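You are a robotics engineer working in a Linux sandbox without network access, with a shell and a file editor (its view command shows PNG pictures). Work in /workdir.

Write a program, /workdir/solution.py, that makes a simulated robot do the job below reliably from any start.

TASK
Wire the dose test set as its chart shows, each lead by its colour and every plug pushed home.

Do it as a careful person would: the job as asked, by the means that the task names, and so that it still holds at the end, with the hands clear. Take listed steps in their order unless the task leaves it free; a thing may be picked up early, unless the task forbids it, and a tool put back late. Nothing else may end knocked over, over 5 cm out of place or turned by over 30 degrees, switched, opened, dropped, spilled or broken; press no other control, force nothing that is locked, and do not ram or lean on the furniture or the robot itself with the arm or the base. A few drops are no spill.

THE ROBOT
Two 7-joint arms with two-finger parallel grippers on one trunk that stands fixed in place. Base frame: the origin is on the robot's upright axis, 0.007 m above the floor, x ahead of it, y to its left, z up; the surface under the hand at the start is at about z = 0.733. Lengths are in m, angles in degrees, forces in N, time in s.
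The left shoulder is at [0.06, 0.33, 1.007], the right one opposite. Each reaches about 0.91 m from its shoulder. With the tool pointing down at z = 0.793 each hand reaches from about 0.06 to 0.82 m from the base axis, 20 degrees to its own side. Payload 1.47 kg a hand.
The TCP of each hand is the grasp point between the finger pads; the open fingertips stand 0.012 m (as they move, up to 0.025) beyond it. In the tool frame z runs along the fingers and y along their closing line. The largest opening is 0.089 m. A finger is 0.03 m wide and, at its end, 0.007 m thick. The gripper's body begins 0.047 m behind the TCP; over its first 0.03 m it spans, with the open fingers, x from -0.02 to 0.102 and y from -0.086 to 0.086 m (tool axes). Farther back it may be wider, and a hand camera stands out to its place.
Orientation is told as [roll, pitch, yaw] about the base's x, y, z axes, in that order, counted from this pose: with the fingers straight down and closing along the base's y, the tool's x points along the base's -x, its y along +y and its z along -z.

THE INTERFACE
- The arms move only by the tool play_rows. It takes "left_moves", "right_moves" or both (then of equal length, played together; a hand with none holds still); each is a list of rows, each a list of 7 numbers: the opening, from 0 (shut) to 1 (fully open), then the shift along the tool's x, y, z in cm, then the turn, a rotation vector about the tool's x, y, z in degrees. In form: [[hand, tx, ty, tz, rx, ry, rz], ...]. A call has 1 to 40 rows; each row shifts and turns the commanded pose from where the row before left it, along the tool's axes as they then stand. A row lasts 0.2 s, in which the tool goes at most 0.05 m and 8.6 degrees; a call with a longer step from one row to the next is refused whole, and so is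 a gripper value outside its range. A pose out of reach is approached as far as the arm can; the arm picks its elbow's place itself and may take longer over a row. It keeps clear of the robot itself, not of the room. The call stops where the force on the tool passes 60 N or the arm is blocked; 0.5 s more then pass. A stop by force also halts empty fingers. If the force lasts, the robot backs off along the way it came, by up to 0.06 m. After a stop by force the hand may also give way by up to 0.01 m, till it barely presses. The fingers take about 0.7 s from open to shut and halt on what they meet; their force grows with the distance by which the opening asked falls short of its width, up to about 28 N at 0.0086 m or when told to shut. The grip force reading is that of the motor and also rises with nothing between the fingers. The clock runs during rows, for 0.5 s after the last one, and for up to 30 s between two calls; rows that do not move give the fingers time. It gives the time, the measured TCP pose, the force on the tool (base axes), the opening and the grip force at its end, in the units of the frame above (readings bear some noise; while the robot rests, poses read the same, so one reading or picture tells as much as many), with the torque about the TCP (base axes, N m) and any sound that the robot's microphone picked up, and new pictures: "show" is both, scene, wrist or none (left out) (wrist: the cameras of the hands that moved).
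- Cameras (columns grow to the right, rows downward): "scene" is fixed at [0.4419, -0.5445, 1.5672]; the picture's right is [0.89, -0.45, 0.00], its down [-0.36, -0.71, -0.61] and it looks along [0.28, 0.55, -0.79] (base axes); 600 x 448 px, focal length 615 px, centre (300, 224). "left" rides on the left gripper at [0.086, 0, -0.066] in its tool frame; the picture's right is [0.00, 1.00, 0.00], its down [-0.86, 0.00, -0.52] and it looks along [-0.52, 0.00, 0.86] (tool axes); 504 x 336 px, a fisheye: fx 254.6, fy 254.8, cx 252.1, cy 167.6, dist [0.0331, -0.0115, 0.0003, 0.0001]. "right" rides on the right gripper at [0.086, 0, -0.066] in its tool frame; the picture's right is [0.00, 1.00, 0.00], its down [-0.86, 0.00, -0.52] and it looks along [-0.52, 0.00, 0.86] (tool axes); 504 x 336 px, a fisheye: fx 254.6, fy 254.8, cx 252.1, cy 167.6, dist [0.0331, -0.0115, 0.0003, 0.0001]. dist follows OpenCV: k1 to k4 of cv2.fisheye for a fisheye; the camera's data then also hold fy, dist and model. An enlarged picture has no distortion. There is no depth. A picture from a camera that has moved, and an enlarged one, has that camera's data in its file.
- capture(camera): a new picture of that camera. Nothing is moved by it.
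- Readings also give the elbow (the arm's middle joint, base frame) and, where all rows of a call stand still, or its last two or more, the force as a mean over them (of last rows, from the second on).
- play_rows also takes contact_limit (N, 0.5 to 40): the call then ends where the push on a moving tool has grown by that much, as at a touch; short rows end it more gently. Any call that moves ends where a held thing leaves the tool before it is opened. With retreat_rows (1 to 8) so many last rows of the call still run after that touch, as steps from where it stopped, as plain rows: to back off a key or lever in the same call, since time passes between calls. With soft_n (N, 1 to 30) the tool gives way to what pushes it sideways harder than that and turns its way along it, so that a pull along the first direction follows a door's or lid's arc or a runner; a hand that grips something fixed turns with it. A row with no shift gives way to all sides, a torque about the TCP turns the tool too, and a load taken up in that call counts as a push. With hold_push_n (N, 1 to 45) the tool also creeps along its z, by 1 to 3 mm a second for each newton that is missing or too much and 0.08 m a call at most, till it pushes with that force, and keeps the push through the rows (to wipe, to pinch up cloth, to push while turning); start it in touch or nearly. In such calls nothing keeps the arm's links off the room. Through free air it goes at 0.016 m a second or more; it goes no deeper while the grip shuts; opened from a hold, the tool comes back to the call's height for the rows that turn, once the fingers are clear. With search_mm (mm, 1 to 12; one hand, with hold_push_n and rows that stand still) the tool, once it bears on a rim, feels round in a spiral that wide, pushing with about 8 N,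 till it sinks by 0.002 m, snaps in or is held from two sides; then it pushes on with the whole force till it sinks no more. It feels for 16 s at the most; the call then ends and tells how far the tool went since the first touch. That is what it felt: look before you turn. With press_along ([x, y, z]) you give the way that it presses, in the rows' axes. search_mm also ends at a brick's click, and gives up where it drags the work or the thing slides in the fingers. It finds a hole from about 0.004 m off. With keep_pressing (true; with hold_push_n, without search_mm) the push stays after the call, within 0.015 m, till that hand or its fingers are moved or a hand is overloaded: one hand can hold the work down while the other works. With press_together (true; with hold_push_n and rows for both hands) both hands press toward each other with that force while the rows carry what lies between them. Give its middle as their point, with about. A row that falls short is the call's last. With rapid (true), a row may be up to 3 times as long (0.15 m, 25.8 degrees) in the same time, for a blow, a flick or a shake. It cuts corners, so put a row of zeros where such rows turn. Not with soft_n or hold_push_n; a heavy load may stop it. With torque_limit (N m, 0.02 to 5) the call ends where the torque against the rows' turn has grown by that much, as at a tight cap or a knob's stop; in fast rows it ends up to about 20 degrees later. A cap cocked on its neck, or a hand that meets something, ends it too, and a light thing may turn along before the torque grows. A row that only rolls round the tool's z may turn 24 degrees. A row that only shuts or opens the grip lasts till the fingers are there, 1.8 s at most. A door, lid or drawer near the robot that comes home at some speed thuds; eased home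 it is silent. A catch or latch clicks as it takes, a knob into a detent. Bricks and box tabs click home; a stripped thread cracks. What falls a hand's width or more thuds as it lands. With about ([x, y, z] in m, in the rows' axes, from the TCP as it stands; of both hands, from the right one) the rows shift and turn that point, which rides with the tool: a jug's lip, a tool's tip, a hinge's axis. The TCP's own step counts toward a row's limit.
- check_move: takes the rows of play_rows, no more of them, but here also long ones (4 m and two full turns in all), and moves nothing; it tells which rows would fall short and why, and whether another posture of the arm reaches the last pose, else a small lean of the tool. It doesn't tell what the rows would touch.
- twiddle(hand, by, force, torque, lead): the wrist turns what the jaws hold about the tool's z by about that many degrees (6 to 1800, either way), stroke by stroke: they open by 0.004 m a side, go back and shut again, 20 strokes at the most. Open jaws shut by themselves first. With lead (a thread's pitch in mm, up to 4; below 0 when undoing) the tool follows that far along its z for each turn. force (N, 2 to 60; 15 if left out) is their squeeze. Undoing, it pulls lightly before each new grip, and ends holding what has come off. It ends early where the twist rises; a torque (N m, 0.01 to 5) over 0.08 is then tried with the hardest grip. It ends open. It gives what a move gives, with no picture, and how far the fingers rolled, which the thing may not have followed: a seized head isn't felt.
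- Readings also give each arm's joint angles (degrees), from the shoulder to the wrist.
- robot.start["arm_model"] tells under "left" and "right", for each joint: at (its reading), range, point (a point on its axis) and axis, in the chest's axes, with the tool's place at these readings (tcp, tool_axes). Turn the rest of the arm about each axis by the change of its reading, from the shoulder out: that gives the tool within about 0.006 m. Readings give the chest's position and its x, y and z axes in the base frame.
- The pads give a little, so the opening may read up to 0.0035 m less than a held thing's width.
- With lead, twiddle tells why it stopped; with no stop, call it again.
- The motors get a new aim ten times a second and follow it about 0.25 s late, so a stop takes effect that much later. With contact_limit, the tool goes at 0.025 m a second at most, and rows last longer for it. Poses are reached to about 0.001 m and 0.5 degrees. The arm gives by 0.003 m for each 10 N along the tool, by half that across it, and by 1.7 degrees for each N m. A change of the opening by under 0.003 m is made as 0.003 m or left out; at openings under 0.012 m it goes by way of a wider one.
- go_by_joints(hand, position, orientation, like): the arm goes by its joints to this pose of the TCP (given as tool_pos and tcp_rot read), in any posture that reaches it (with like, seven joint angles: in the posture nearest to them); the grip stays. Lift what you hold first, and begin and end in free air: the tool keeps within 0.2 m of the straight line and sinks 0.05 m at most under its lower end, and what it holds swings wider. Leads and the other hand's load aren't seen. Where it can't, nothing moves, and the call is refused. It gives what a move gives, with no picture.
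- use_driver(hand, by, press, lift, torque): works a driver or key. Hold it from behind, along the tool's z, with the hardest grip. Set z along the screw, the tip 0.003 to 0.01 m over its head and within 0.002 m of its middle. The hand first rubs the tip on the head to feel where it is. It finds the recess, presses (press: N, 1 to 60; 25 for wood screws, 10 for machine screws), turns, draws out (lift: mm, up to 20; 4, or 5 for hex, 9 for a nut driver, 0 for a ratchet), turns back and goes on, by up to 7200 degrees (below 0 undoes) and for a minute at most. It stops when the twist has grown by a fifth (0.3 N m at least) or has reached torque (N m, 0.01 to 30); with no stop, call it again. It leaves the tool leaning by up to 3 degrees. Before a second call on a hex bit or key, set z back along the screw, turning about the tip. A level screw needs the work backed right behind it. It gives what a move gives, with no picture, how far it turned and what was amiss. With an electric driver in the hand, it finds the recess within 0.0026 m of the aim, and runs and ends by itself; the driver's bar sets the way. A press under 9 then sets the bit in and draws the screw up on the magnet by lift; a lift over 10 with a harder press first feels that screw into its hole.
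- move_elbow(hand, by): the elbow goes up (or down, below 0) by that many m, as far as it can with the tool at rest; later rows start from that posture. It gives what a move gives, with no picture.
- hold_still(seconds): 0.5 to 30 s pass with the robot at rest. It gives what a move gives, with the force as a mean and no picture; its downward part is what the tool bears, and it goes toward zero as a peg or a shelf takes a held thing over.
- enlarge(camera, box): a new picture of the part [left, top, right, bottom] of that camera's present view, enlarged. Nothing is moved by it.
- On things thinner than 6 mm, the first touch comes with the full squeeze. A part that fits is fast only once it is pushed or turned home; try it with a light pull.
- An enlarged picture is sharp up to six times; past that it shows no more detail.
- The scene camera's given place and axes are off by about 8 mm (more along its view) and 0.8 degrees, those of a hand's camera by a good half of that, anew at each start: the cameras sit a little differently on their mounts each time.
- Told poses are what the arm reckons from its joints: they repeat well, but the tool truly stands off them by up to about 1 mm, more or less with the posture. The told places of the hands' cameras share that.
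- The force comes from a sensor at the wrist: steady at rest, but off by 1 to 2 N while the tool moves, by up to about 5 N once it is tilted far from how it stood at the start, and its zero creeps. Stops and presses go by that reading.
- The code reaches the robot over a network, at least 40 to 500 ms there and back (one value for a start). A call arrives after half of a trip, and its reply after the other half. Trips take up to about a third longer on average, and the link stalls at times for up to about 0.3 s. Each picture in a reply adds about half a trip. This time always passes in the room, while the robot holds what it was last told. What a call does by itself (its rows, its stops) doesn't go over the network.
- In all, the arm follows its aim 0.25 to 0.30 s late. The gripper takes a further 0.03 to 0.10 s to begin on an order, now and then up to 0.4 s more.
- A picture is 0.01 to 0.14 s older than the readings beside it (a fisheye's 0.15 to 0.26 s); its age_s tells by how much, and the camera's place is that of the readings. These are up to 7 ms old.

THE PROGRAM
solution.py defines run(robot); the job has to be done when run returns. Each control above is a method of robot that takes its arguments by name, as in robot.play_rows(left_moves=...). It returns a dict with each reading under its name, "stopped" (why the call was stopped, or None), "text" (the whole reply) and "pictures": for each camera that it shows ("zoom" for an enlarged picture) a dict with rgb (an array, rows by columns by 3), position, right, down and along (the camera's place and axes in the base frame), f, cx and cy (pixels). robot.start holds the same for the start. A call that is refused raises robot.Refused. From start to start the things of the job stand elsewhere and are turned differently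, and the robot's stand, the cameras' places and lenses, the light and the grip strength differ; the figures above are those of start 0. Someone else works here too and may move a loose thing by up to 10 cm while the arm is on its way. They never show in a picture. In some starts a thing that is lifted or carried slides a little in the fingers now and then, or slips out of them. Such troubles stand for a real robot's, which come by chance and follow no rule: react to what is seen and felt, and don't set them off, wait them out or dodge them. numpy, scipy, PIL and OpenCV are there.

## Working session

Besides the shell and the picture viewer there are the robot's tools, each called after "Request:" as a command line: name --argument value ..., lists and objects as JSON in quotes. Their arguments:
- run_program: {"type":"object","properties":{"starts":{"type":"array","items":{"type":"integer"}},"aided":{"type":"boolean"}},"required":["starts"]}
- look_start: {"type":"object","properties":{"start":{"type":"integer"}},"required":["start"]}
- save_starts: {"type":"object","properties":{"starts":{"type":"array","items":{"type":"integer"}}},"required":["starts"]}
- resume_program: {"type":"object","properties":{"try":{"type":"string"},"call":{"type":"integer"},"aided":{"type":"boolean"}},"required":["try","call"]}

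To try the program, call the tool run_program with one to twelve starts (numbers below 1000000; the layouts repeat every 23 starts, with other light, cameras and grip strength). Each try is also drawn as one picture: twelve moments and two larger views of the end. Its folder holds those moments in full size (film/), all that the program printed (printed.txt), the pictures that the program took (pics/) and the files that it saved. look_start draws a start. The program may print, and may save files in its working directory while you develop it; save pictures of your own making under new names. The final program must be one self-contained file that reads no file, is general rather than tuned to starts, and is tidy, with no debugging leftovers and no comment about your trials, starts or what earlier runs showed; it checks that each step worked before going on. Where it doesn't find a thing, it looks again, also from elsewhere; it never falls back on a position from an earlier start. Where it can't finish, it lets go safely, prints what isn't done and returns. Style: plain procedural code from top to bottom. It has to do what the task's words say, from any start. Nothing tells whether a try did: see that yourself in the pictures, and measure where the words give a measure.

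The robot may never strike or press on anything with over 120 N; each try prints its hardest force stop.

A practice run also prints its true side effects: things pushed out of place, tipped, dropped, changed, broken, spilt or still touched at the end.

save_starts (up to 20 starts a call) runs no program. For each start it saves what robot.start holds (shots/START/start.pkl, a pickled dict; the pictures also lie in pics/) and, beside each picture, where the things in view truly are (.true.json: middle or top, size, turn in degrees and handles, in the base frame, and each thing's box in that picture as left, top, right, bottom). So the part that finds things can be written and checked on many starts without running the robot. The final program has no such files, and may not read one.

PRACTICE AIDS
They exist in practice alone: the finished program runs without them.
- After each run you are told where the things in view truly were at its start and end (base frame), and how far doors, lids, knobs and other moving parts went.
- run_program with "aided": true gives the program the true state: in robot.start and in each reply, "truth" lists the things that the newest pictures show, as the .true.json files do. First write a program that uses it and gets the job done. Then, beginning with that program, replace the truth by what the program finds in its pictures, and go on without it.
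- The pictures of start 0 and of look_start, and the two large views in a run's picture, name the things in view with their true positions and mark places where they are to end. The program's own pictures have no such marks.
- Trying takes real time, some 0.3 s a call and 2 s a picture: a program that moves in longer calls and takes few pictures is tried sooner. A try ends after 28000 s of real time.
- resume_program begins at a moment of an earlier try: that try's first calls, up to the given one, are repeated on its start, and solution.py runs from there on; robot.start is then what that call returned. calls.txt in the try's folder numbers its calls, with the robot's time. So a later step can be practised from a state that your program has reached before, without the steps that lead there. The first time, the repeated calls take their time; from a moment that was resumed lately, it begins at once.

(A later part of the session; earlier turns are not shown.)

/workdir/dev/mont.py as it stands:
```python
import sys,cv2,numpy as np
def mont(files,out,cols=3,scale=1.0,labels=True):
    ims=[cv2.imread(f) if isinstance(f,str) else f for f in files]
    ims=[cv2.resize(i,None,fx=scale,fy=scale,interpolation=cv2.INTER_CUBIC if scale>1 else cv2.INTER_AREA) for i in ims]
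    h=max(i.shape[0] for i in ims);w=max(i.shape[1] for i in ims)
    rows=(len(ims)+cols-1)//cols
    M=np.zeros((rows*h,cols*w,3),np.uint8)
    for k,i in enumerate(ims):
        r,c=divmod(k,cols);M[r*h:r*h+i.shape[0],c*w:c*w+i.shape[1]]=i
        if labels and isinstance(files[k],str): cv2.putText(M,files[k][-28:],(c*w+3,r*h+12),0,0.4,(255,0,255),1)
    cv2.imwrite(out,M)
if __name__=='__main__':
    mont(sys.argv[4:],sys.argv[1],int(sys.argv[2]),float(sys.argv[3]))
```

```bash
cd /workdir && cat dev/both.py; cat dev/calls.py; grep -n "brace" runs/010_start0/debug.txt runs/010_start7/debug.txt runs/010_start11/debug.txt runs/010_start13/debug.txt runs/010_start19/debug.txt runs/010_start4/debug.txt | awk '$NF>6' 
```

```text
import pickle,sys,numpy as np
log,D=pickle.load(open(sys.argv[1]+'/log.pkl','rb'))
for i in range(int(sys.argv[2]),int(sys.argv[3])+1):
    n,k,r=log[i]
    if n!='play_rows': continue
    s=[t for t in r.get('truth',[]) if t['name']=='dose test set']
    print(i,k.get('hold_push_n',''),*[(h[0],r[h+'_tool_pos'],r[h+'_tcp_rot'],r[h+'_contact_force']) for h in('left','right')],r.get('heard') or '',s and (s[0]['centre'][:2],s[0]['yaw']))
import pickle,sys,numpy as np
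np.set_printoptions(precision=1,suppress=True,linewidth=200)
log,D=pickle.load(open(sys.argv[1]+'/log.pkl','rb'))
for i in range(int(sys.argv[2]),min(int(sys.argv[3])+1,len(log))):
    n,k,r=log[i]
    hs=[h for h in('left','right') if h+'_moves' in k]
    s=[t for t in r.get('truth',[]) if t['name']=='dose test set']
    print(i,n,r.get('time'),{a:(len(b) if 'moves' in a else b) for a,b in k.items() if a not in('press_along','box')},*[(r[h+'_tool_pos'],r[h+'_tcp_rot'],r[h+'_contact_force'],r[h+'_opening']) for h in hs],(r.get('stopped') or '')[:75],r.get('heard') or '',s and (s[0]['centre'],s[0]['yaw']))
runs/010_start0/debug.txt:73:[116] brace [-210.6   39.4] 68.032
runs/010_start7/debug.txt:88:[134] brace [-180.6   40.4] 59.43
runs/010_start7/debug.txt:266:[370] brace [-196.1  -49.6] 21.23
runs/010_start11/debug.txt:75:[116] brace [-210.5   44.4] 127.325
runs/010_start11/debug.txt:240:[310] brace [-195.1  -50.5] 126.825
runs/010_start11/debug.txt:266:[344] brace [-198.9  -50.5] 169.225
runs/010_start11/debug.txt:288:[371] brace [-195.1  -50.5] 213.525
runs/010_start13/debug.txt:145:[196] brace [-210.4   40.2] 76.392
runs/010_start13/debug.txt:171:[228] brace [-210.4   40.2] 62.592
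runs/010_start13/debug.txt:196:[260] brace [-210.4   40.2] 59.492
runs/010_start13/debug.txt:425:[569] brace [-198.6  -47.2] 129.292
runs/010_start13/debug.txt:451:[601] brace [-198.6  -47.2] 103.692
runs/010_start13/debug.txt:477:[635] brace [-198.6  -47.2] 26.092
runs/010_start13/debug.txt:573:[743] brace [-206.4   43.3] 175.092
runs/010_start19/debug.txt:219:[304] brace [-209.5  -40.5] 11.632
runs/010_start19/debug.txt:247:[344] brace [-209.5   36.3] 41.032
runs/010_start4/debug.txt:176:[247] brace [-203.   -39.2] 65.428
```

```bash
cd /workdir && cat > dev/why.py <<'E'
import pickle,sys,numpy as np,re
for a in sys.argv[1:]:
    d,rng=a.split(':'); lo,hi=(rng.split('-')*2)[:2]
    log,D=pickle.load(open('runs/'+d+'/log.pkl','rb'))
    print('--',a)
    for i in range(int(lo),int(hi)+1):
        n,k,r=log[i]
        if n in('enlarge','capture'): continue
        t=r['text']; t=' '.join(l for l in t.split('\n') if not re.match(r'(time|left_|right_|chest)',l))
        print(i,n[:5],[x for x in k if 'moves' in x],k.get('hold_push_n',''),*[(h[0],np.round(r[h+'_tool_pos'],3).tolist(),r[h+'_tcp_rot']) for h in('left','right') if h+'_tool_pos' in r],t[:330])
E
python3 dev/why.py 010_start0:116 010_start7:134 010_start7:369-370 010_start11:116 010_start11:310 010_start13:196 010_start19:304 010_start19:344 010_start7:212-214 010_start11:197-199 010_start11:544-545
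```

```text
-- 010_start0:116
116 play_ ['left_moves']  ('l', [0.473, 0.005, 0.831], [-24.1, 0.1, 6.1]) ('r', [0.655, -0.045, 0.805], [-0.1, -22.1, 6.4]) left hand out of reach, approached as far as the arm can: row 1 (row 1: joint 3, 7 at its end (1 is at the shoulder); short by 0.03 m and 1.0 degrees) left joints allow a turn about the tool's z of: [0.0, -360.0]
-- 010_start7:134
134 play_ ['left_moves']  ('l', [0.448, -0.047, 0.831], [-23.8, 0.1, -2.1]) ('r', [0.597, -0.114, 0.813], [-0.1, -7.4, -2.3]) left hand out of reach, approached as far as the arm can: row 1 (row 1: joint 3, 7 at its end (1 is at the shoulder); short by 0.021 m and 1.0 degrees) left joints allow a turn about the tool's z of: [0.0, -360.0]
-- 010_start7:369-370
369 play_ ['right_moves']  ('l', [0.605, 0.159, 0.808], [0.1, -8.1, 1.9]) ('r', [0.449, 0.095, 0.801], [24.4, 0.3, 1.5]) right hand out of reach, approached as far as the arm can: row 3 (row 3: joint 3, 7 at its end (1 is at the shoulder); short by 0.03 m and 1.0 degrees) right joints allow a turn about the tool's z of: [360.0, 0.0] stops so far: 3
370 play_ ['right_moves']  ('l', [0.605, 0.159, 0.808], [0.1, -8.1, 1.9]) ('r', [0.449, 0.097, 0.792], [23.8, 0.1, 1.5]) right hand out of reach, approached as far as the arm can: row 1 (row 1: joint 3, 7 at its end (1 is at the shoulder); short by 0.021 m and 1.0 degrees) right joints allow a turn about the tool's z of: [360.0, 0.0] stops so far: 3
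-- 010_start11:116
116 play_ ['left_moves']  ('l', [0.507, 0.195, 0.893], [-19.7, -0.2, 4.9]) ('r', [0.676, 0.115, 0.795], [0.2, -45.8, 4.9]) left hand out of reach, approached as far as the arm can: row 5 (row 5: the arm would meet the other arm; short by 0.009 m and 1.0 degrees) left joints allow a turn about the tool's z of: [50.0, -60.0]
-- 010_start11:310
310 play_ ['right_moves']  ('l', [0.703, 0.405, 0.802], [-0.2, -12.7, 3.7]) ('r', [0.544, 0.275, 0.892], [19.9, 0.2, 2.5]) right hand out of reach, approached as far as the arm can: row 7 (row 7: the arm is stretched; short by 0.025 m and 2.0 degrees) right joints allow a turn about the tool's z of: [310.0, -40.0] stops so far: 1
-- 010_start13:196
196 play_ ['left_moves']  ('l', [0.47, 0.011, 0.836], [-22.4, 0.1, 2.8]) ('r', [0.657, -0.052, 0.799], [-0.3, -9.5, 2.5]) left hand out of reach, approached as far as the arm can: row 1 (row 1: joint 3, 7 at its end (1 is at the shoulder); short by 0.02 m and 1.0 degrees) left joints allow a turn about the tool's z of: [0.0, -360.0]
-- 010_start19:304
304 play_ ['right_moves']  ('l', [0.653, 0.102, 0.807], [0.0, -3.2, -5.8]) ('r', [0.465, 0.065, 0.78], [23.7, 0.1, -6.2]) right hand out of reach, approached as far as the arm can: row 1 (row 1: joint 3, 7 at its end (1 is at the shoulder); short by 0.011 m and 1.0 degrees) right joints allow a turn about the tool's z of: [360.0, 0.0]
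-- 010_start19:344
344 play_ ['left_moves']  ('l', [0.456, -0.102, 0.809], [-23.5, 0.0, -6.6]) ('r', [0.629, -0.184, 0.808], [0.1, -7.0, -7.2]) left hand out of reach, approached as far as the arm can: row 1 (row 1: joint 3, 7 at its end (1 is at the shoulder); short by 0.011 m and 1.0 degrees) left joints allow a turn about the tool's z of: [0.0, -360.0]
-- 010_start7:212-214
212 play_ ['left_moves'] 35 ('l', [0.417, -0.231, 0.773], [-25.6, 0.0, -2.4]) ('r', [0.593, -0.29, 0.809], [-0.2, -7.3, -2.6]) left joints allow a turn about the tool's z of: [10.0, -350.0]
213 play_ ['left_moves'] 35 ('l', [0.416, -0.23, 0.772], [-27.3, -0.9, -2.1]) ('r', [0.593, -0.29, 0.809], [-0.2, -7.3, -2.6]) left joints allow a turn about the tool's z of: [10.0, -350.0]
214 play_ ['left_moves'] 35 ('l', [0.416, -0.23, 0.773], [-27.6, -1.2, -1.8]) ('r', [0.593, -0.29, 0.809], [-0.1, -7.3, -2.5]) left joints allow a turn about the tool's z of: [10.0, -350.0] stops so far: 1 stopped in row 6 (left hand): the arm was blocked (hand on something outside); the commanded pose is now the measured one
-- 010_start11:197-199
197 play_ ['right_moves'] 35 ('l', [0.706, 0.307, 0.803], [0.2, -7.6, 5.8]) ('r', [0.535, 0.236, 0.766], [26.2, -0.1, 5.6]) right joints allow a turn about the tool's z of: [350.0, -50.0]
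198 play_ ['right_moves'] 35 ('l', [0.706, 0.307, 0.803], [0.2, -7.6, 5.7]) ('r', [0.534, 0.235, 0.766], [27.7, -1.0, 5.1]) right joints allow a turn about the tool's z of: [350.0, -50.0] stops so far: 1 stopped in row 7 (right hand): the arm was blocked (hand on something outside); the commanded pose is now the measured one
199 play_ ['right_moves'] 35 ('l', [0.706, 0.307, 0.803], [0.2, -7.6, 5.7]) ('r', [0.534, 0.234, 0.766], [28.6, -1.3, 5.1]) right joints allow a turn about the tool's z of: [350.0, -50.0] stops so far: 1
-- 010_start11:544-545
544 play_ ['right_moves'] 20 ('l', [0.573, 0.11, 0.766], [-26.5, -1.7, -1.9]) ('r', [0.754, 0.051, 0.806], [-0.7, -20.5, -1.8]) right hand out of reach, approached as far as the arm can: row 1 (row 1: the arm is stretched; short by 0.0 m and 0.0 degrees) right joints allow a turn about the tool's z of: [320.0, -40.0] stops so far: 1
545 play_ ['right_moves'] 26 ('l', [0.573, 0.11, 0.766], [-26.5, -1.7, -1.9]) ('r', [0.754, 0.051, 0.806], [-0.7, -20.5, -1.8]) right hand out of reach, approached as far as the arm can: row 1 (row 1: the arm is stretched; short by 0.0 m and 0.0 degrees) right joints allow a turn about the tool's z of: [320.0, -30.0] stops so far: 1
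```

```bash
cd /workdir && cat > dev/blocked.py <<'E'
import pickle,sys,numpy as np,re,glob
for d in sys.argv[1:]:
    try: log,D=pickle.load(open(d+'/log.pkl','rb'))
    except Exception as e: continue
    for i,(n,k,r) in enumerate(log):
        if n=='check_move': print(d,i,r)
        if r.get('stopped') and 'blocked' in r['stopped']:
            h=[x for x in k if 'moves' in x][0][:-6]; p=log[i-1][2]
            print(d[5:],i,h[0],k.get('hold_push_n'),k.get('keep_pressing'),r['stopped'][11:17],len(k[h+'_moves']),np.round(np.sum(k[h+'_moves'],0)[1:4],1),r[h+'_tool_pos'],r[h+'_tcp_rot'],p.get(h+'_contact_force'),r[h+'_contact_force'],np.round(r[h+'_joint angles']).astype(int))
E
python3 dev/blocked.py runs/00[6-9]* runs/010* | cut -c1-260 | head -50; ls runs | tr '\n' ' '; python3 - <<'E'
import pickle
s=pickle.load(open('/workdir/shots/0/start.pkl','rb'))
m=s['arm_model']['left']
print(m)
E
```

```text
010_start10 529 r 35 True row 7  7 [ 0.9 -0.3 -0.2] [0.533, 0.2721, 0.767] [27.5, -0.5, 6.1] [-7.0, -9.5, 30.9] [0.5, -0.1, 0.2] [  25   73   44   58  -27   42 -133]
010_start10 565 r 35 True row 7  7 [ 0.8 -0.1 -0.1] [0.5543, 0.2956, 0.7666] [27.4, -0.6, 2.2] [-4.6, -3.7, 22.9] [0.0, 0.4, -0.1] [  35   80   37   38  -20   48 -134]
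010_start10 834 r 35 True row 5  5 [0.4 0.  0. ] [0.5617, 0.1736, 0.7673] [27.1, -1.4, 5.5] [4.7, 1.1, 35.7] [-0.9, -1.6, 2.9] [  11   62   42   80  -22   34 -139]
010_start10 878 r 35 True row 7  7 [ 0.9 -0.2 -0.1] [0.582, 0.1936, 0.7668] [27.3, -0.8, 2.3] [-5.6, -6.3, 30.5] [0.1, -2.1, 3.5] [  14   68   44   70  -26   38 -135]
010_start10 945 r 35 True row 7  7 [ 0.8 -0.2 -0.1] [0.6109, 0.2164, 0.7671] [27.6, -0.7, -0.5] [-4.6, -4.8, 28.2] [0.1, 0.7, -0.1] [  20   75   44   52  -27   45 -134]
010_start11 198 r 35 True row 7  7 [ 1.1 -0.4 -0.2] [0.5341, 0.2346, 0.7663] [27.7, -1.0, 5.1] [-9.5, -11.2, 32.1] [-1.2, -1.6, 2.1] [  19   65   40   72  -22   35 -134]
010_start11 666 r 35 True row 7  7 [ 1.1 -0.5 -0.2] [0.5893, 0.1905, 0.7664] [27.2, -1.1, -1.5] [-10.7, -12.4, 31.6] [-1.4, -1.3, 1.6] [  32   58   14   71   15   34 -153]
010_start13 296 l 35 True row 8  8 [ 1.3  0.7 -0.3] [0.5592, -0.1804, 0.7637] [-27.4, -0.8, 5.8] [-16.5, 15.9, 34.5] [-0.2, 1.4, 2.4] [-126  -53  164   81   54   36 -169]
010_start13 329 l 35 True row 7  7 [ 1.   0.5 -0.2] [0.5757, -0.1908, 0.7637] [-27.2, -0.9, 7.5] [-11.4, 11.4, 32.4] [-0.1, 0.3, 1.2] [-125  -56  162   75   53   38 -165]
010_start13 360 l 35 True row 7  7 [ 1.   0.5 -0.2] [0.591, -0.202, 0.7635] [-27.6, -1.0, 9.1] [-10.2, 10.8, 31.4] [-0.7, 1.3, 2.2] [-126  -60  162   69   52   39 -161]
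010_start13 477 l 35 True row 6  6 [ 0.4  0.  -0. ] [0.5442, -0.1567, 0.7633] [-27.9, -0.8, 14.8] [3.3, 2.1, 35.6] [-0.1, -0.3, 0.5] [-124  -47  165   92   58   27 -166]
010_start4 205 l 35 True row 8  8 [ 1.1  0.9 -0.4] [0.4597, -0.345, 0.7707] [-28.0, -0.8, 0.6] [-11.7, 20.9, 33.8] [0.1, 1.0, 2.3] [  36   71   38   58  -28   36 -116]
010_start7 214 l 35 True row 6  6 [ 0.4  0.1 -0. ] [0.4156, -0.2296, 0.7727] [-27.6, -1.2, -1.8] [3.6, 1.5, 35.6] [-0.3, -0.6, -0.6] [-113  -42  167   98   56   27 -171]
010_start7 244 l 35 True row 5  5 [ 0.4 -0.   0. ] [0.4305, -0.2406, 0.7726] [-27.8, -1.0, 0.0] [4.5, -0.7, 34.5] [-1.2, -0.4, 1.0] [-112  -45  165   93   57   29 -169]
010_start7 274 l 35 True row 6  6 [ 0.4 -0.   0. ] [0.4413, -0.2462, 0.7727] [-27.7, -1.0, 1.3] [3.5, -0.4, 35.0] [-1.6, 0.5, 1.6] [-112  -47  164   91   56   30 -166]
003_start0 004_start0 005_start0 006_start0 007_start0 007_start1 007_start10 007_start11 007_start2 007_start3 007_start4 007_start5 007_start6 007_start7 007_start8 007_start9 008_start0 008_start1 008_start2 008_start3 009_start0 009_start1 009_start2 009_start3 009_start4 009_start5 009_start6 009_start7 010_start0 010_start10 010_start11 010_start13 010_start19 010_start2 010_start4 010_start7 {'at': [52.2, -16.34, -24.81, 115.7, -6.9, 79.25, -150.47], 'range': [[-175.0, 175.0], [-116.0, 118.0], [-175.0, 175.0], [-3.0, 181.0], [-175.0, 175.0], [-95.0, 178.0], [-175.0, 175.0]], 'point': [[0.06, 0.33, 0.0], [0.06, 0.33, 0.0], [0.0095, 0.3951, 0.2812], [0.0549, 0.3725, 0.2946], [0.3646, 0.2075, 0.3065], [0.3646, 0.2075, 0.3065], [0.4308, 0.17, 0.2095]], 'axis': [[0.0, 0.0, -1.0], [0.7901, 0.6129, 0.0], [0.1725, -0.2223, -0.9596], [0.4704, 0.8745, -0.118], [-0.8546, 0.4848, 0.186], [0.4934, 0.8698, 0.0], [-0.0006, 0.0003, 1.0]], 'slides': [False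, False, False, False, False, False, False], 'tcp': [0.4309, 0.1699, 0.0597], 'tool_axes': [[-1.0, 0.0006, -0.0006], [0.0006, 1.0, -0.0003], [0.0006, -0.0003, -1.0]]}
```

```bash
cd /workdir && grep -h "push 3[28]\|push 44" runs/00[89]*/debug.txt runs/010*/debug.txt | cut -c1-110 | head -40; python3 dev/calls.py runs/010_start7 209 218 | cut -c1-250;  python3 dev/calls.py runs/010_start7 54 68 | cut -c1-250; sed -n '/def hold_set_down/,/def press/p' dev/src_009/60_plug.py
```

```text
[107] push 32 [11.2  1.2  0.5] [-1.4  2.1  0.1] [-30.8   1.3  -0.4] None 
[100] push 32 [16.5  3.5 -0. ] [2.1 1.2 0.2] [-21.8   1.6  -0.3] None 
[47] push 32 [-0.2  0.3  0.7] [ 0.4  3.3 -0.6] [-30.8   2.3   1.2] None 
[303] push 32 [ 9.2  1.7 -2.8] [ 0.5  6.5 -0.4] [-23.9   2.3   2.8] snap 
[84] push 32 [ 6.3 -0.2  0.1] [-0.9  2.4 -0.1] [-32.5   3.7   1.9] None 
[164] push 32 [ 2.8 -0.9  1.5] [-0.1  2.3 -0. ] [-32.5   5.5   2.4] None 
[471] push 32 [3.4 0.7 0.7] [ 0.4  2.8 -0.2] [-31.6  -2.3   1.6] None 
[546] push 32 [-0.2  0.5  0.5] [-0.2  1.4 -0.6] [-13.6  -1.6   1.8] None 
[547] push 38 [-0.2  0.5  0.5] [-0.2  1.4 -0.6] [-13.7  -1.6   1.7] None 
[548] push 44 [-0.1  0.4  0.4] [-0.1  1.5 -0.6] [-13.6  -0.7   0.6] None 
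[315] push 32 [ 5.4 -0.  -0.8] [-0.2  3.4  0.1] [-30.9  -1.4   1.3] None 
[62] push 32 [-1.1  0.1  1.1] [ 0.4  1.6 -0.3] [-31.1  -2.5   1.9] snap 
[63] push 38 [-0.3  0.   1. ] [ 0.4  2.3 -0.4] [-34.2  -1.3  -1. ] None 
[102] push 32 [0.4 0.3 1.5] [-0.6  3.3  0.4] [-30.4  -1.3  -0.7] None 
[176] push 32 [0.8 0.2 1.5] [-0.3  2.7  0.6] [-30.4  -1.3  -0.1] None 
[438] push 32 [18.9  2.1 -1.5] [0.6 7.1 0.6] [-16.8  -1.   -1.3] snap 
209 play_rows 449.6 {'left_moves': 7} ([0.4177, -0.2118, 0.8554], [-24.8, -0.1, -2.4], [-0.5, -1.5, -0.3], 0.0)   ([0.561, -0.059, 0.787], -92.0)
210 play_rows 454.1 {'left_moves': 4, 'contact_limit': 6} ([0.4165, -0.2313, 0.7728], [-24.8, -0.1, -2.3], [-0.5, -0.9, -0.3], 0.0) stopped in row 4 (left hand): the force on the tool changed by as much as w  ([0.561, -0.059, 0.787], -92.0)
211 play_rows 455.2 {'left_moves': 2, 'contact_limit': 6} ([0.4165, -0.2314, 0.7728], [-24.8, -0.1, -2.3], [-1.3, 1.7, 3.1], 0.0)   ([0.561, -0.059, 0.787], -92.0)
212 play_rows 457.0 {'left_moves': 5, 'hold_push_n': 35, 'keep_pressing': True} ([0.4166, -0.2311, 0.7727], [-25.6, 0.0, -2.4], [-14.1, 19.3, 35.2], 0.0)   ([0.561, -0.059, 0.787], -92.0)
213 play_rows 459.2 {'left_moves': 8, 'hold_push_n': 35, 'keep_pressing': True} ([0.4164, -0.2303, 0.7724], [-27.3, -0.9, -2.1], [3.6, 1.5, 35.6], 0.0)   ([0.561, -0.059, 0.787], -92.0)
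214 play_rows 461.6 {'left_moves': 6, 'hold_push_n': 35, 'keep_pressing': True} ([0.4156, -0.2296, 0.7727], [-27.6, -1.2, -1.8], [-0.3, -0.6, -0.6], 0.0) stopped in row 6 (left hand): the arm was blocked (hand on something outsid  ([0.561, -0.059, 0.
215 play_rows 463.4 {'right_moves': 6, 'hold_push_n': 14, 'soft_n': 2} ([0.5943, -0.2898, 0.8093], [-0.2, -6.3, -2.4], [-11.9, 0.3, 1.8], 0.0128)   ([0.561, -0.059, 0.787], -92.0)
216 play_rows 465.3 {'right_moves': 6, 'hold_push_n': 20, 'soft_n': 2} ([0.6094, -0.2923, 0.8092], [-0.2, -6.4, -2.6], [-9.7, -0.8, 0.5], 0.0128)   ([0.569, -0.064, 0.787], -91.0)
217 play_rows 467.2 {'right_moves': 6, 'hold_push_n': 1, 'soft_n': 2} ([0.6092, -0.2923, 0.8089], [-0.2, -7.1, -2.5], [-1.3, -0.7, -3.2], 0.0128)   ([0.569, -0.064, 0.787], -91.0)
218 play_rows 468.8 {'left_moves': 5} ([0.4323, -0.2376, 0.7952], [-29.9, -2.9, -1.1], [-0.4, -1.2, -0.9], 0.0)   ([0.569, -0.064, 0.787], -91.0)
54 play_rows 109.8 {'left_moves': 7} ([0.4232, -0.0016, 0.8562], [-25.1, 0.1, -2.3], [-0.1, -0.4, -0.9], 0.0)   ([0.559, -0.059, 0.787], -93.0)
55 play_rows 114.1 {'left_moves': 4, 'contact_limit': 6} ([0.4219, -0.022, 0.7728], [-25.1, 0.1, -2.4], [-0.8, 0.4, 2.0], 0.0)   ([0.559, -0.059, 0.787], -93.0)
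56 play_rows 115.7 {'left_moves': 5, 'hold_push_n': 35, 'keep_pressing': True} ([0.4219, -0.0219, 0.7727], [-25.4, 0.0, -2.4], [-12.3, 10.4, 35.7], 0.0)   ([0.559, -0.059, 0.787], -93.0)
57 play_rows 118.0 {'left_moves': 8, 'hold_push_n': 35, 'keep_pressing': True} ([0.4216, -0.0215, 0.7727], [-26.2, -0.8, -2.2], [3.3, 0.7, 35.5], 0.0)   ([0.559, -0.059, 0.787], -93.0)
58 play_rows 119.8 {'left_moves': 6, 'hold_push_n': 35, 'keep_pressing': True} ([0.4212, -0.0212, 0.7726], [-26.4, -1.3, -1.9], [8.1, -1.9, 36.5], 0.0)   ([0.559, -0.059, 0.787], -93.0)
59 play_rows 121.7 {'right_moves': 6, 'hold_push_n': 14, 'soft_n': 2} ([0.5956, -0.0781, 0.8085], [-0.1, -7.4, -2.7], [-12.9, -0.9, 4.2], 0.0133)   ([0.559, -0.059, 0.787], -93.0)
60 play_rows 123.5 {'right_moves': 6, 'hold_push_n': 20, 'soft_n': 2} ([0.597, -0.0785, 0.8091], [-0.2, -6.7, -2.4], [-16.6, 0.6, 1.5], 0.0133)   ([0.559, -0.059, 0.787], -93.0)
61 play_rows 125.4 {'right_moves': 6, 'hold_push_n': 26, 'soft_n': 2} ([0.6023, -0.0789, 0.8091], [-0.3, -6.5, -2.3], [-22.6, 0.5, 1.1], 0.0133)   ([0.559, -0.059, 0.787], -93.0)
62 play_rows 127.3 {'right_moves': 6, 'hold_push_n': 32, 'soft_n': 2} ([0.606, -0.079, 0.8092], [-0.3, -6.3, -2.2], [-31.2, 0.3, 1.9], 0.0133)  snap ([0.559, -0.059, 0.787], -93.0)
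63 play_rows 129.3 {'right_moves': 6, 'hold_push_n': 38, 'soft_n': 2} ([0.607, -0.0791, 0.8092], [-0.4, -5.6, -2.1], [-34.2, 1.8, -1.0], 0.0133)   ([0.559, -0.059, 0.787], -93.0)
64 play_rows 131.2 {'right_moves': 6, 'hold_push_n': 1, 'soft_n': 2} ([0.6067, -0.0797, 0.8087], [0.3, -6.5, -1.8], [-4.8, 0.9, -1.5], 0.0133)   ([0.559, -0.059, 0.787], -93.0)
65 play_rows 132.8 {'left_moves': 5} ([0.4212, -0.0211, 0.7727], [-26.4, -1.1, -1.9], [-0.2, 1.0, 2.7], 0.0)   ([0.559, -0.059, 0.787], -93.0)
66 play_rows 136.4 {'left_moves': 3, 'contact_limit': 6} ([0.4226, 0.0093, 0.8323], [-26.4, -1.2, -1.9], [0.0, -0.7, -0.6], 0.0)   ([0.559, -0.059, 0.787], -93.0)
67 play_rows 142.2 {'left_moves': 5, 'contact_limit': 6} ([0.4229, 0.0095, 0.9566], [-26.4, -1.1, -1.9], [-0.2, -0.7, -1.4], 0.0)   ([0.559, -0.059, 0.787], -93.0)
68 play_rows 144.1 {'right_moves': 3} ([0.6067, -0.0798, 0.8087], [0.4, -6.6, -1.8], [-0.5, 0.5, 0.4], 0.022)   ([0.559, -0.059, 0.787], -93.0)
def hold_set_down(job, hand, name):
    """Press the free hand on a bare place of the mat, so that a push at a socket can't shift the set."""
    along = SOCKETS[name][1] * job["scale"] + 0.18 * HANDS[hand]
    if not look_over(job, {hand: along}):
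        return False
    spot = free_spot(job, [-0.2, along, 0], (-0.218, -0.16), 0.01)
    set_opening(job, hand, 0, wait=False)
    if move(job, hand, tool_pose(spot + [0, 0, 0.11])):
        feel(job, hand, tool_pose(spot + [0, 0, FINGER_REACH]))
    height = tool_in_set(job, hand)[2, 3] - FINGER_REACH
    if height < 0.006:
        play(job, **{hand + "_moves": still_rows(job, hand, 6)}, hold_push_n=25, keep_pressing=True)
    dbg("brace", spot[:2] * 1000, height * 1000, hand_force(job, hand)[2])
    return True


def lift_off_set(job, hand):
    job["aim"][hand] = hand_pose(job, hand)
    rise_clear(job, hand)


def press(job, hand, force, rows, **options):
```

```bash
cd /workdir && cat > dev/obj.py <<'E'
import pickle,sys,numpy as np
log,D=pickle.load(open(sys.argv[1]+'/log.pkl','rb'))
name=sys.argv[2]; near=np.array([float(x) for x in sys.argv[3].split(',')]); last=None
for i in range(int(sys.argv[4]),min(int(sys.argv[5])+1,len(log))):
    n,k,r=log[i]
    s=[t for t in r.get('truth',[]) if t['name']==name and np.linalg.norm(np.array(t['centre'][:2])-near)<0.12]
    if s:
        cur={a:b for a,b in s[0].items() if a not in('name','box','boxes','handles')}
        if cur!=last:
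            hs=[h for h in('left','right') if h+'_moves' in k]
            print(i,*cur.values(),*[(h[0],r[h+'_tool_pos'],r[h+'_opening']) for h in hs])
        last=cur
E
python3 dev/obj.py runs/010_start0 "white plug" 0.51,0.22 0 260 | cut -c1-220
```

```text
0 [0.505, 0.222, 0.747] [0.018, 0.012, 0.049] -9.0 90 [0.741, 0.753]
38 [0.505, 0.222, 0.747] [0.018, 0.012, 0.049] -10.0 90 [0.741, 0.753] ('l', [0.4642, 0.0486, 0.8484], 0.0)
50 [0.505, 0.222, 0.747] [0.018, 0.012, 0.049] -11.0 90 [0.741, 0.753] ('l', [0.4633, 0.0598, 0.8248], 0.0)
66 [0.505, 0.223, 0.747] [0.018, 0.012, 0.049] -12.0 90 [0.741, 0.753] ('l', [0.5835, 0.0252, 0.8329], 0.014)
74 [0.505, 0.223, 0.747] [0.018, 0.012, 0.049] -11.0 90 [0.741, 0.753] ('l', [0.6536, 0.033, 0.8027], 0.014)
77 [0.505, 0.223, 0.747] [0.018, 0.012, 0.049] -12.0 90 [0.741, 0.753] ('r', [0.4776, -0.0429, 0.7646], 0.0)
102 [0.505, 0.223, 0.747] [0.018, 0.012, 0.049] -13.0 90 [0.741, 0.753] ('r', [0.5865, -0.0515, 0.8348], 0.018)
106 [0.52, 0.221, 0.75] [0.018, 0.012, 0.049] -176.0 90 [0.741, 0.759] ('r', [0.639, -0.0461, 0.795], 0.018)
107 [0.52, 0.221, 0.75] [0.018, 0.012, 0.049] -177.0 90 [0.741, 0.759]
109 [0.52, 0.221, 0.75] [0.018, 0.012, 0.049] -176.0 90 [0.741, 0.759] ('r', [0.6489, -0.0457, 0.8059], 0.018)
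110 [0.52, 0.221, 0.75] [0.018, 0.012, 0.049] -175.0 90 [0.741, 0.759] ('r', [0.6495, -0.0471, 0.8045], 0.018)
112 [0.52, 0.221, 0.75] [0.018, 0.012, 0.049] -177.0 90 [0.741, 0.759] ('r', [0.6552, -0.0452, 0.8056], 0.018)
117 [0.52, 0.221, 0.75] [0.018, 0.012, 0.049] 171.0 90 [0.741, 0.759] ('r', [0.6599, -0.0447, 0.8054], 0.018)
118 [0.52, 0.221, 0.75] [0.018, 0.012, 0.049] 166.0 90 [0.741, 0.759] ('r', [0.6611, -0.0443, 0.8062], 0.018)
119 [0.52, 0.221, 0.75] [0.018, 0.012, 0.049] 169.0 90 [0.741, 0.759] ('r', [0.6607, -0.0448, 0.8057], 0.018)
121 [0.52, 0.221, 0.75] [0.018, 0.012, 0.049] 174.0 90 [0.741, 0.759] ('l', [0.4706, 0.034, 0.8962], 0.0)
122 [0.52, 0.221, 0.75] [0.018, 0.012, 0.049] 175.0 90 [0.741, 0.759] ('l', [0.4706, 0.0338, 0.9507], 0.0)
123 [0.52, 0.221, 0.75] [0.018, 0.012, 0.049] 176.0 90 [0.741, 0.759] ('r', [0.6634, -0.0461, 0.8075], 0.0268)
138 [0.52, 0.221, 0.75] [0.018, 0.012, 0.049] 167.0 90 [0.741, 0.759] ('r', [0.6082, -0.2378, 0.8323], 0.014)
139 [0.52, 0.221, 0.75] [0.018, 0.012, 0.049] 168.0 90 [0.741, 0.759] ('l', [0.5156, -0.0562, 1.0563], 0.0888)
141 [0.52, 0.221, 0.75] [0.018, 0.012, 0.049] 174.0 90 [0.741, 0.759] ('r', [0.6582, -0.2335, 0.8319], 0.014)
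142 [0.52, 0.221, 0.75] [0.018, 0.012, 0.049] 173.0 90 [0.741, 0.759] ('r', [0.6616, -0.2325, 0.792], 0.014)
143 [0.52, 0.221, 0.75] [0.018, 0.012, 0.049] 174.0 90 [0.741, 0.759]
144 [0.52, 0.221, 0.75] [0.018, 0.012, 0.049] 178.0 90 [0.741, 0.759] ('r', [0.6715, -0.2314, 0.8025], 0.014)
146 [0.52, 0.221, 0.75] [0.018, 0.012, 0.049] 170.0 90 [0.741, 0.759] ('r', [0.6788, -0.2305, 0.8027], 0.0136)
149 [0.52, 0.221, 0.75] [0.018, 0.012, 0.049] 172.0 90 [0.741, 0.759] ('l', [0.4937, -0.1973, 0.7647], 0.0)
150 [0.52, 0.221, 0.75] [0.018, 0.012, 0.049] 175.0 90 [0.741, 0.759] ('l', [0.4938, -0.1971, 0.7645], 0.0)
155 [0.52, 0.221, 0.75] [0.018, 0.012, 0.049] 177.0 90 [0.741, 0.759] ('r', [0.6847, -0.2303, 0.8032], 0.0136)
157 [0.52, 0.221, 0.75] [0.018, 0.012, 0.049] -179.0 90 [0.741, 0.759] ('l', [0.4932, -0.1959, 0.7645], 0.0)
158 [0.52, 0.221, 0.75] [0.018, 0.012, 0.049] -177.0 90 [0.741, 0.759] ('l', [0.4924, -0.1943, 0.7645], 0.0)
159 [0.52, 0.221, 0.75] [0.018, 0.012, 0.049] -178.0 90 [0.741, 0.759] ('l', [0.4898, -0.1657, 0.8277], 0.0)
161 [0.52, 0.221, 0.75] [0.018, 0.012, 0.049] -118.0 90 [0.741, 0.759] ('r', [0.6843, -0.2303, 0.8026], 0.0228)
175 [0.52, 0.221, 0.75] [0.018, 0.012, 0.049] -179.0 90 [0.741, 0.759] ('l', [0.557, 0.1265, 0.768], 0.0216)
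176 [0.52, 0.221, 0.75] [0.018, 0.012, 0.049] -180.0 90 [0.741, 0.759] ('l', [0.5573, 0.1264, 0.768], 0.0136)
177 [0.52, 0.221, 0.75] [0.018, 0.012, 0.049] 173.0 90 [0.741, 0.759] ('l', [0.5801, 0.0628, 0.8332], 0.014)
178 [0.52, 0.221, 0.75] [0.018, 0.012, 0.049] 174.0 90 [0.741, 0.759] ('r', [0.5227, -0.1256, 1.057], 0.0888)
180 [0.52, 0.221, 0.75] [0.018, 0.012, 0.049] 175.0 90 [0.741, 0.759] ('l', [0.6297, 0.0676, 0.8321], 0.014)
183 [0.52, 0.221, 0.75] [0.018, 0.012, 0.049] 174.0 90 [0.741, 0.759] ('l', [0.6417, 0.0702, 0.8025], 0.014)
185 [0.52, 0.221, 0.75] [0.018, 0.012, 0.049] 176.0 90 [0.741, 0.759] ('l', [0.6505, 0.0709, 0.803], 0.0136)
188 [0.52, 0.221, 0.75] [0.018, 0.012, 0.049] 177.0 90 [0.741, 0.759] ('r', [0.4749, -0.0046, 0.7645], 0.0)
190 [0.52, 0.221, 0.75] [0.018, 0.012, 0.049] 175.0 90 [0.741, 0.759] ('r', [0.4749, -0.0046, 0.7644], 0.0)
193 [0.52, 0.221, 0.75] [0.018, 0.012, 0.049] 177.0 90 [0.741, 0.759] ('l', [0.6554, 0.0712, 0.8032], 0.0136)
194 [0.52, 0.221, 0.75] [0.018, 0.012, 0.049] 179.0 90 [0.741, 0.759] ('l', [0.6556, 0.0712, 0.8035], 0.0136)
195 [0.52, 0.221, 0.75] [0.018, 0.012, 0.049] -180.0 90 [0.741, 0.759] ('l', [0.6552, 0.0715, 0.8031], 0.0136)
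196 [0.52, 0.221, 0.75] [0.018, 0.012, 0.049] -179.0 90 [0.741, 0.759] ('r', [0.4738, -0.0053, 0.7649], 0.0)
198 [0.52, 0.221, 0.75] [0.018, 0.012, 0.049] -178.0 90 [0.741, 0.759] ('r', [0.4771, -0.0353, 0.9489], 0.0)
199 [0.52, 0.221, 0.75] [0.018, 0.012, 0.049] -179.0 90 [0.741, 0.759] ('l', [0.6553, 0.0715, 0.803], 0.0228)
216 [0.52, 0.221, 0.75] [0.018, 0.012, 0.049] -178.0 90 [0.741, 0.759] ('l', [0.5195, 0.2135, 0.7679], 0.0256)
217 [0.521, 0.22, 0.75] [0.018, 0.012, 0.049] -170.0 90 [0.741, 0.759] ('l', [0.5196, 0.2134, 0.768], 0.012)
218 [0.521, 0.22, 0.75] [0.018, 0.012, 0.049] -171.0 90 [0.741, 0.759] ('l', [0.5202, 0.2133, 0.768], 0.02)
219 [0.521, 0.22, 0.75] [0.018, 0.012, 0.049] -175.0 90 [0.741, 0.759] ('l', [0.5187, 0.2138, 0.7793], 0.02)
221 [0.532, 0.218, 0.751] [0.018, 0.012, 0.049] 168.0 90 [0.741, 0.76] ('l', [0.5482, 0.2069, 0.7808], 0.04)
222 [0.521, 0.22, 0.75] [0.018, 0.012, 0.049] 178.0 90 [0.741, 0.759] ('l', [0.5479, 0.2033, 0.8061], 0.04)
236 [0.521, 0.22, 0.75] [0.018, 0.012, 0.049] -176.0 90 [0.741, 0.759] ('l', [0.5205, 0.2138, 0.7677], 0.0256)
237 [0.522, 0.22, 0.75] [0.018, 0.012, 0.049] 169.0 90 [0.741, 0.759] ('l', [0.5208, 0.2137, 0.7677], 0.012)
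238 [0.522, 0.22, 0.75] [0.018, 0.012, 0.049] -171.0 90 [0.741, 0.759] ('l', [0.5203, 0.2139, 0.7678], 0.0196)
239 [0.522, 0.22, 0.75] [0.018, 0.012, 0.049] -176.0 90 [0.741, 0.759] ('l', [0.5208, 0.2143, 0.7791], 0.02)
241 [0.508, 0.221, 0.752] [0.018, 0.012, 0.049] -8.0 90 [0.741, 0.762] ('l', [0.4913, 0.2203, 0.7813], 0.04)
242 [0.516, 0.22, 0.75] [0.018, 0.012, 0.049] -170.0 90 [0.741, 0.759] ('l', [0.4904, 0.2164, 0.8059], 0.04)
256 [0.516, 0.22, 0.75] [0.018, 0.012, 0.049] -176.0 90 [0.741, 0.759] ('r', [0.5245, -0.1867, 0.7677], 0.0216)
257 [0.516, 0.22, 0.75] [0.018, 0.012, 0.049] -177.0 90 [0.741, 0.759] ('r', [0.5242, -0.1862, 0.7679], 0.014)
258 [0.516, 0.22, 0.75] [0.018, 0.012, 0.049] -175.0 90 [0.741, 0.759] ('r', [0.5992, -0.1388, 0.8326], 0.014)
```

```bash
cd /workdir && cat dev/show.py | head -30; python3 dev/show.py 3 0.8 010_start0:survey:80-130 010_start0:survey:440-460
```

```text
import pickle,sys,cv2
sys.path.insert(0,'dev')
from mont import mont
# show.py cols scale run:tag[:lo-hi] ...
ims=[]
for a in sys.argv[3:]:
    p=a.split(':'); log,D=pickle.load(open('runs/'+p[0]+'/log.pkl','rb'))
    lo,hi=map(int,p[2].split('-')) if len(p)>2 else (0,10**6)
    for n,t,x in D:
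        if t in p[1].split(',') and lo<=n<=hi:
            for v in x.get('views',[x.get('view')]):
                im=v['rgb'][::-1,::-1,::-1].copy(); cv2.putText(im,p[0].split('t')[-1]+' %d'%n,(5,30),0,1.1,(255,0,255),2); ims.append(im)
mont(ims,'view/show.png',int(sys.argv[1]),float(sys.argv[2]))
```

View /workdir/view/show.png

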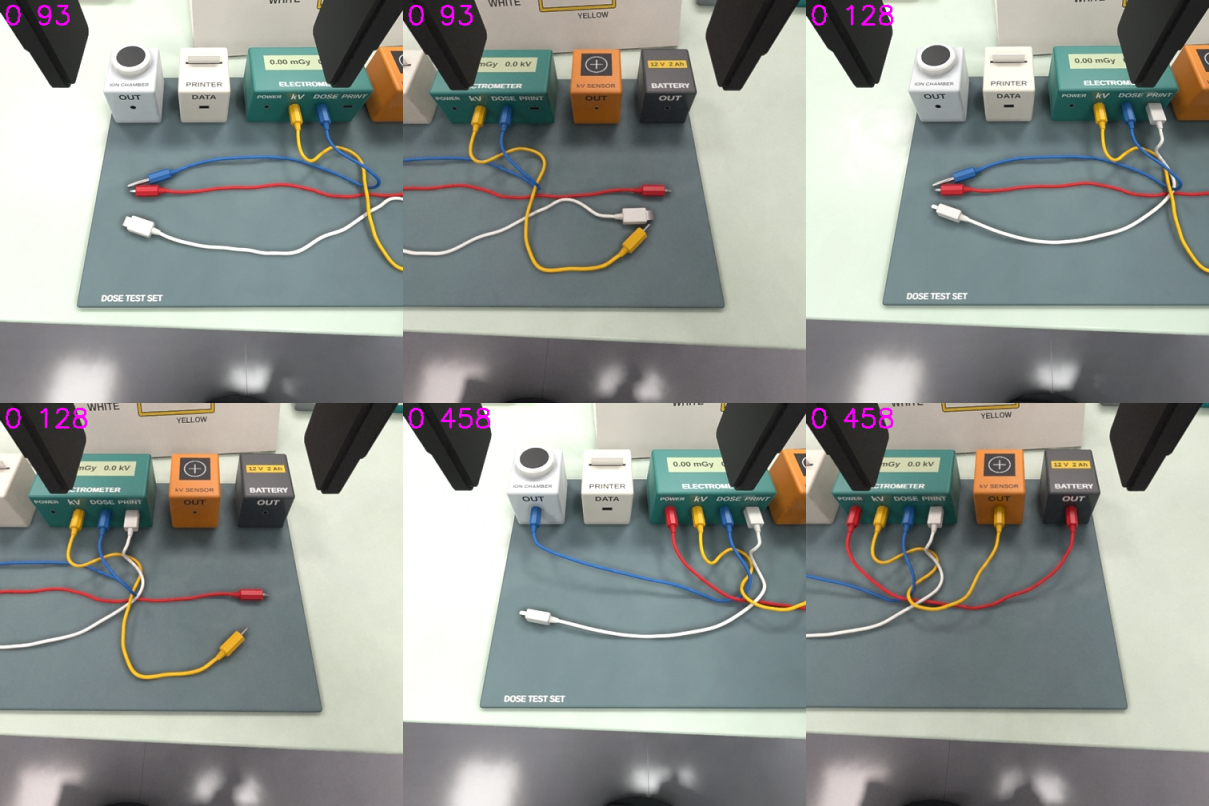

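```bash
cd /workdir && python3 dev/calls.py runs/010_start10 724 731 | cut -c1-270; python3 dev/calls.py runs/010_start10 305 314 | cut -c1-270; python3 dev/calls.py runs/010_start13 398 419 | cut -c1-270; python3 dev/show.py 4 0.6 010_start11:survey:222-232 010_start10:close:715-722 010_start10:survey:730-733 010_start13:inhand:385-412 010_start13:close:55-60
```

```text
724 play_rows 1431.3 {'left_moves': 2} ([0.7403, 0.2642, 0.788], [0.3, -2.1, 40.0], [0.5, 0.9, 1.3], 0.0163)   ([0.726, 0.128, 0.782], -90.0)
725 play_rows 1433.5 {'left_moves': 8, 'contact_limit': 6} ([0.74, 0.2643, 0.7695], [0.3, -2.1, 40.0], [0.4, 0.7, 1.5], 0.0163)   ([0.726, 0.128, 0.782], -90.0)
726 play_rows 1434.9 {'left_moves': 3} ([0.74, 0.2642, 0.7694], [0.3, -2.1, 40.0], [0.3, 0.7, 1.3], 0.0029)   ([0.726, 0.128, 0.782], -90.0)
727 play_rows 1440.1 {'left_moves': 6, 'contact_limit': 7} ([0.6574, 0.2433, 0.7725], [0.2, -2.3, 40.0], [2.5, 2.4, 1.9], 0.0029)   ([0.714, 0.121, 0.782], -88.0)
728 play_rows 1441.5 {'left_moves': 3} ([0.6571, 0.2429, 0.772], [0.2, -2.4, 39.9], [2.5, 2.0, 1.9], 0.0115)   ([0.714, 0.121, 0.782], -88.0)
729 play_rows 1443.3 {'left_moves': 2, 'contact_limit': 6} ([0.6563, 0.2419, 0.7967], [0.2, -2.3, 40.0], [1.3, 0.5, 0.7], 0.0115)   ([0.714, 0.121, 0.782], -88.0)
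730 play_rows 1450.3 {'left_moves': 5, 'contact_limit': 6} ([0.6561, 0.2424, 0.9542], [0.2, -2.3, 40.0], [0.3, 1.1, 1.2], 0.012)   ([0.686, 0.102, 0.782], -82.0)
731 play_rows 1453.7 {'left_moves': 13, 'right_moves': 13} ([0.6205, 0.2788, 1.0587], [-0.2, 0.2, -0.4], [0.3, 1.0, 1.2], 0.0888) ([0.6196, -0.0215, 1.0599], [0.1, 0.2, -0.6], [0.3, 0.1, 0.2], 0.0888)   ([0.686, 0.102, 0.782], -82.0)
305 play_rows 650.4 {'left_moves': 5} ([0.4769, 0.1205, 0.771], [-25.7, -1.3, 6.9], [-0.1, 0.9, 0.5], 0.0)   ([0.622, 0.105, 0.782], -83.0)
306 play_rows 653.9 {'left_moves': 3, 'contact_limit': 6} ([0.4735, 0.1498, 0.8312], [-25.7, -1.3, 6.9], [0.0, 0.8, 0.4], 0.0)   ([0.622, 0.105, 0.782], -83.0)
307 play_rows 659.6 {'left_moves': 5, 'contact_limit': 6} ([0.4734, 0.1505, 0.9534], [-25.7, -1.3, 6.9], [0.0, 0.8, 0.5], 0.0)   ([0.622, 0.105, 0.782], -83.0)
308 play_rows 661.0 {'right_moves': 3} ([0.6516, 0.0883, 0.8087], [0.0, -1.8, 6.4], [0.0, 0.0, -0.3], 0.0199)   ([0.624, 0.106, 0.782], -83.0)
309 play_rows 662.8 {'right_moves': 2, 'contact_limit': 6} ([0.6504, 0.0878, 0.8339], [0.0, -1.7, 6.4], [0.1, 0.1, -0.3], 0.0199)   ([0.624, 0.106, 0.782], -83.0)
310 play_rows 665.2 {'right_moves': 5, 'contact_limit': 6} ([0.6497, 0.087, 0.8756], [0.0, -2.1, 6.0], [0.0, 0.2, -0.3], 0.0199)   ([0.624, 0.106, 0.782], -83.0)
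311 play_rows 666.2 {'right_moves': 3, 'contact_limit': 6} ([0.6482, 0.0862, 0.8847], [0.1, -2.0, 6.4], [0.2, 0.1, -0.3], 0.0199)   ([0.624, 0.106, 0.782], -83.0)
312 play_rows 668.5 {'right_moves': 2, 'contact_limit': 6} ([0.6186, 0.0891, 0.8646], [0.0, -2.1, 6.4], [0.2, 0.1, -0.3], 0.0199)   ([0.624, 0.106, 0.782], -83.0)
313 play_rows 670.3 {'right_moves': 3} ([0.6186, 0.0891, 0.8645], [0.0, -2.0, 6.4], [0.2, 0.1, -0.3], 0.0888)   ([0.624, 0.106, 0.782], -83.0)
314 play_rows 671.9 {'right_moves': 5, 'contact_limit': 6} ([0.6183, 0.0895, 0.8648], [1.1, -2.0, -18.7], [-0.1, 0.2, -0.1], 0.0888)   ([0.624, 0.106, 0.782], -83.0)
398 play_rows 896.0 {'right_moves': 8, 'hold_push_n': 35, 'keep_pressing': True} ([0.5434, -0.046, 0.763], [26.0, -1.5, 10.1], [4.8, 2.4, 36.1], 0.0)   ([0.683, -0.023, 0.778], -79.0)
399 play_rows 897.7 {'right_moves': 5, 'hold_push_n': 35, 'keep_pressing': True} ([0.5433, -0.0464, 0.763], [26.0, -1.9, 9.9], [8.8, 3.4, 35.9], 0.0)   ([0.683, -0.023, 0.778], -79.0)
400 play_rows 899.9 {'left_moves': 6, 'hold_push_n': 14, 'soft_n': 2} ([0.7139, 0.0393, 0.7988], [0.1, -5.8, 10.1], [-12.6, -1.3, 0.9], 0.0133)   ([0.683, -0.023, 0.778], -79.0)
401 play_rows 901.9 {'left_moves': 6, 'hold_push_n': 20, 'soft_n': 2} ([0.7155, 0.0399, 0.7993], [0.0, -5.2, 9.9], [-19.2, -1.8, 1.9], 0.0133)   ([0.683, -0.023, 0.778], -79.0)
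402 play_rows 903.9 {'left_moves': 6, 'hold_push_n': 1, 'soft_n': 2} ([0.7147, 0.0398, 0.7984], [-0.1, -6.8, 9.9], [-4.0, -0.6, -0.5], 0.0129)   ([0.683, -0.023, 0.778], -79.0)
403 play_rows 905.7 {'right_moves': 5} ([0.5434, -0.0464, 0.763], [26.2, -1.5, 9.8], [-3.4, -2.1, 8.8], 0.0)   ([0.683, -0.023, 0.778], -79.0)
404 play_rows 909.4 {'right_moves': 3, 'contact_limit': 6} ([0.5487, -0.0766, 0.8196], [26.1, -1.7, 9.8], [-0.9, -0.2, 0.3], 0.0)   ([0.683, -0.023, 0.778], -79.0)
405 play_rows 915.4 {'right_moves': 5, 'contact_limit': 6} ([0.5485, -0.0763, 0.9432], [26.1, -1.7, 9.8], [-0.7, 0.0, 0.0], 0.0)   ([0.683, -0.023, 0.778], -79.0)
406 play_rows 916.5 {'left_moves': 2, 'contact_limit': 6} ([0.7141, 0.0398, 0.7987], [0.0, -6.6, 10.0], [-2.7, 0.8, 0.9], 0.0129) stopped in row 1 (left hand): the force on the tool changed by as much as w  ([0.682, -0.023, 0.778], -79.0)
407 play_rows 917.8 {'left_moves': 2, 'contact_limit': 6} ([0.7115, 0.04, 0.7986], [0.2, -7.0, 10.1], [-7.3, 1.6, 2.4], 0.0129) stopped in row 1 (left hand): the force on the tool changed by as much as w  ([0.68, -0.023, 0.778], -78.0)
408 play_rows 919.5 {'right_moves': 5} ([0.5984, -0.1626, 1.0501], [0.1, 0.2, 10.2], [-0.8, 0.0, 0.2], 0.0884)   ([0.68, -0.023, 0.778], -78.0)
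409 enlarge None {'camera': 'right'}   ([0.68, -0.023, 0.778], -78.0)
410 play_rows 921.4 {'left_moves': 2, 'contact_limit': 6} ([0.7106, 0.04, 0.7982], [-0.1, -7.8, 10.2], [-2.3, 1.2, 1.1], 0.0129) stopped in row 1 (left hand): the force on the tool changed by as much as w  ([0.68, -0.023, 0.778], -78.0)
411 play_rows 922.8 {'left_moves': 2, 'contact_limit': 6} ([0.71, 0.0399, 0.7981], [0.1, -7.8, 10.3], [-2.3, 0.9, 1.8], 0.0129) stopped in row 1 (left hand): the force on the tool changed by as much as w  ([0.679, -0.023, 0.778], -78.0)
412 enlarge None {'camera': 'left'}   ([0.679, -0.023, 0.778], -78.0)
413 play_rows 925.3 {'left_moves': 4, 'contact_limit': 6} ([0.71, 0.0399, 0.7993], [-0.1, -5.2, 10.0], [-4.9, 2.2, 4.0], 0.0129) stopped in row 3 (left hand): the force on the tool changed by as much as w  ([0.679, -0.023, 0.778], -78.0)
414 play_rows 926.7 {'left_moves': 4, 'contact_limit': 6} ([0.7104, 0.0401, 0.8001], [0.2, -3.9, 9.7], [-3.8, 2.1, 3.4], 0.0133) stopped in row 3 (left hand): the force on the tool changed by as much as w  ([0.679, -0.023, 0.778], -78.0)
415 play_rows 927.9 {'left_moves': 2} ([0.7102, 0.0397, 0.7998], [0.1, -4.4, 10.3], [-0.5, 7.1, 8.0], 0.0133)   ([0.679, -0.023, 0.778], -78.0)
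416 play_rows 929.1 {'left_moves': 2} ([0.7102, 0.0391, 0.7995], [0.3, -5.1, 10.7], [3.8, 10.5, 10.3], 0.0133)   ([0.679, -0.023, 0.778], -78.0)
417 play_rows 932.0 {'right_moves': 10} ([0.3587, -0.4271, 1.0591], [-0.2, 0.0, -30.0], [-0.6, 0.2, 0.2], 0.0884)   ([0.679, -0.023, 0.778], -78.0)
418 play_rows 934.2 {'left_moves': 5, 'contact_limit': 8} ([0.6835, 0.0267, 0.8001], [0.0, -3.4, 10.1], [-7.7, 2.3, 3.7], 0.0133) stopped in row 2 (left hand): the force on the tool changed by as much as w  ([0.655, -0.039, 0.778], -75.0)
419 play_rows 935.5 {'left_moves': 2, 'contact_limit': 6} ([0.6842, 0.0266, 0.8], [0.2, -3.3, 10.2], [-3.0, 1.8, 1.9], 0.0133) stopped in row 1 (left hand): the force on the tool changed by as much as w  ([0.656, -0.039, 0.778], -75.0)
```

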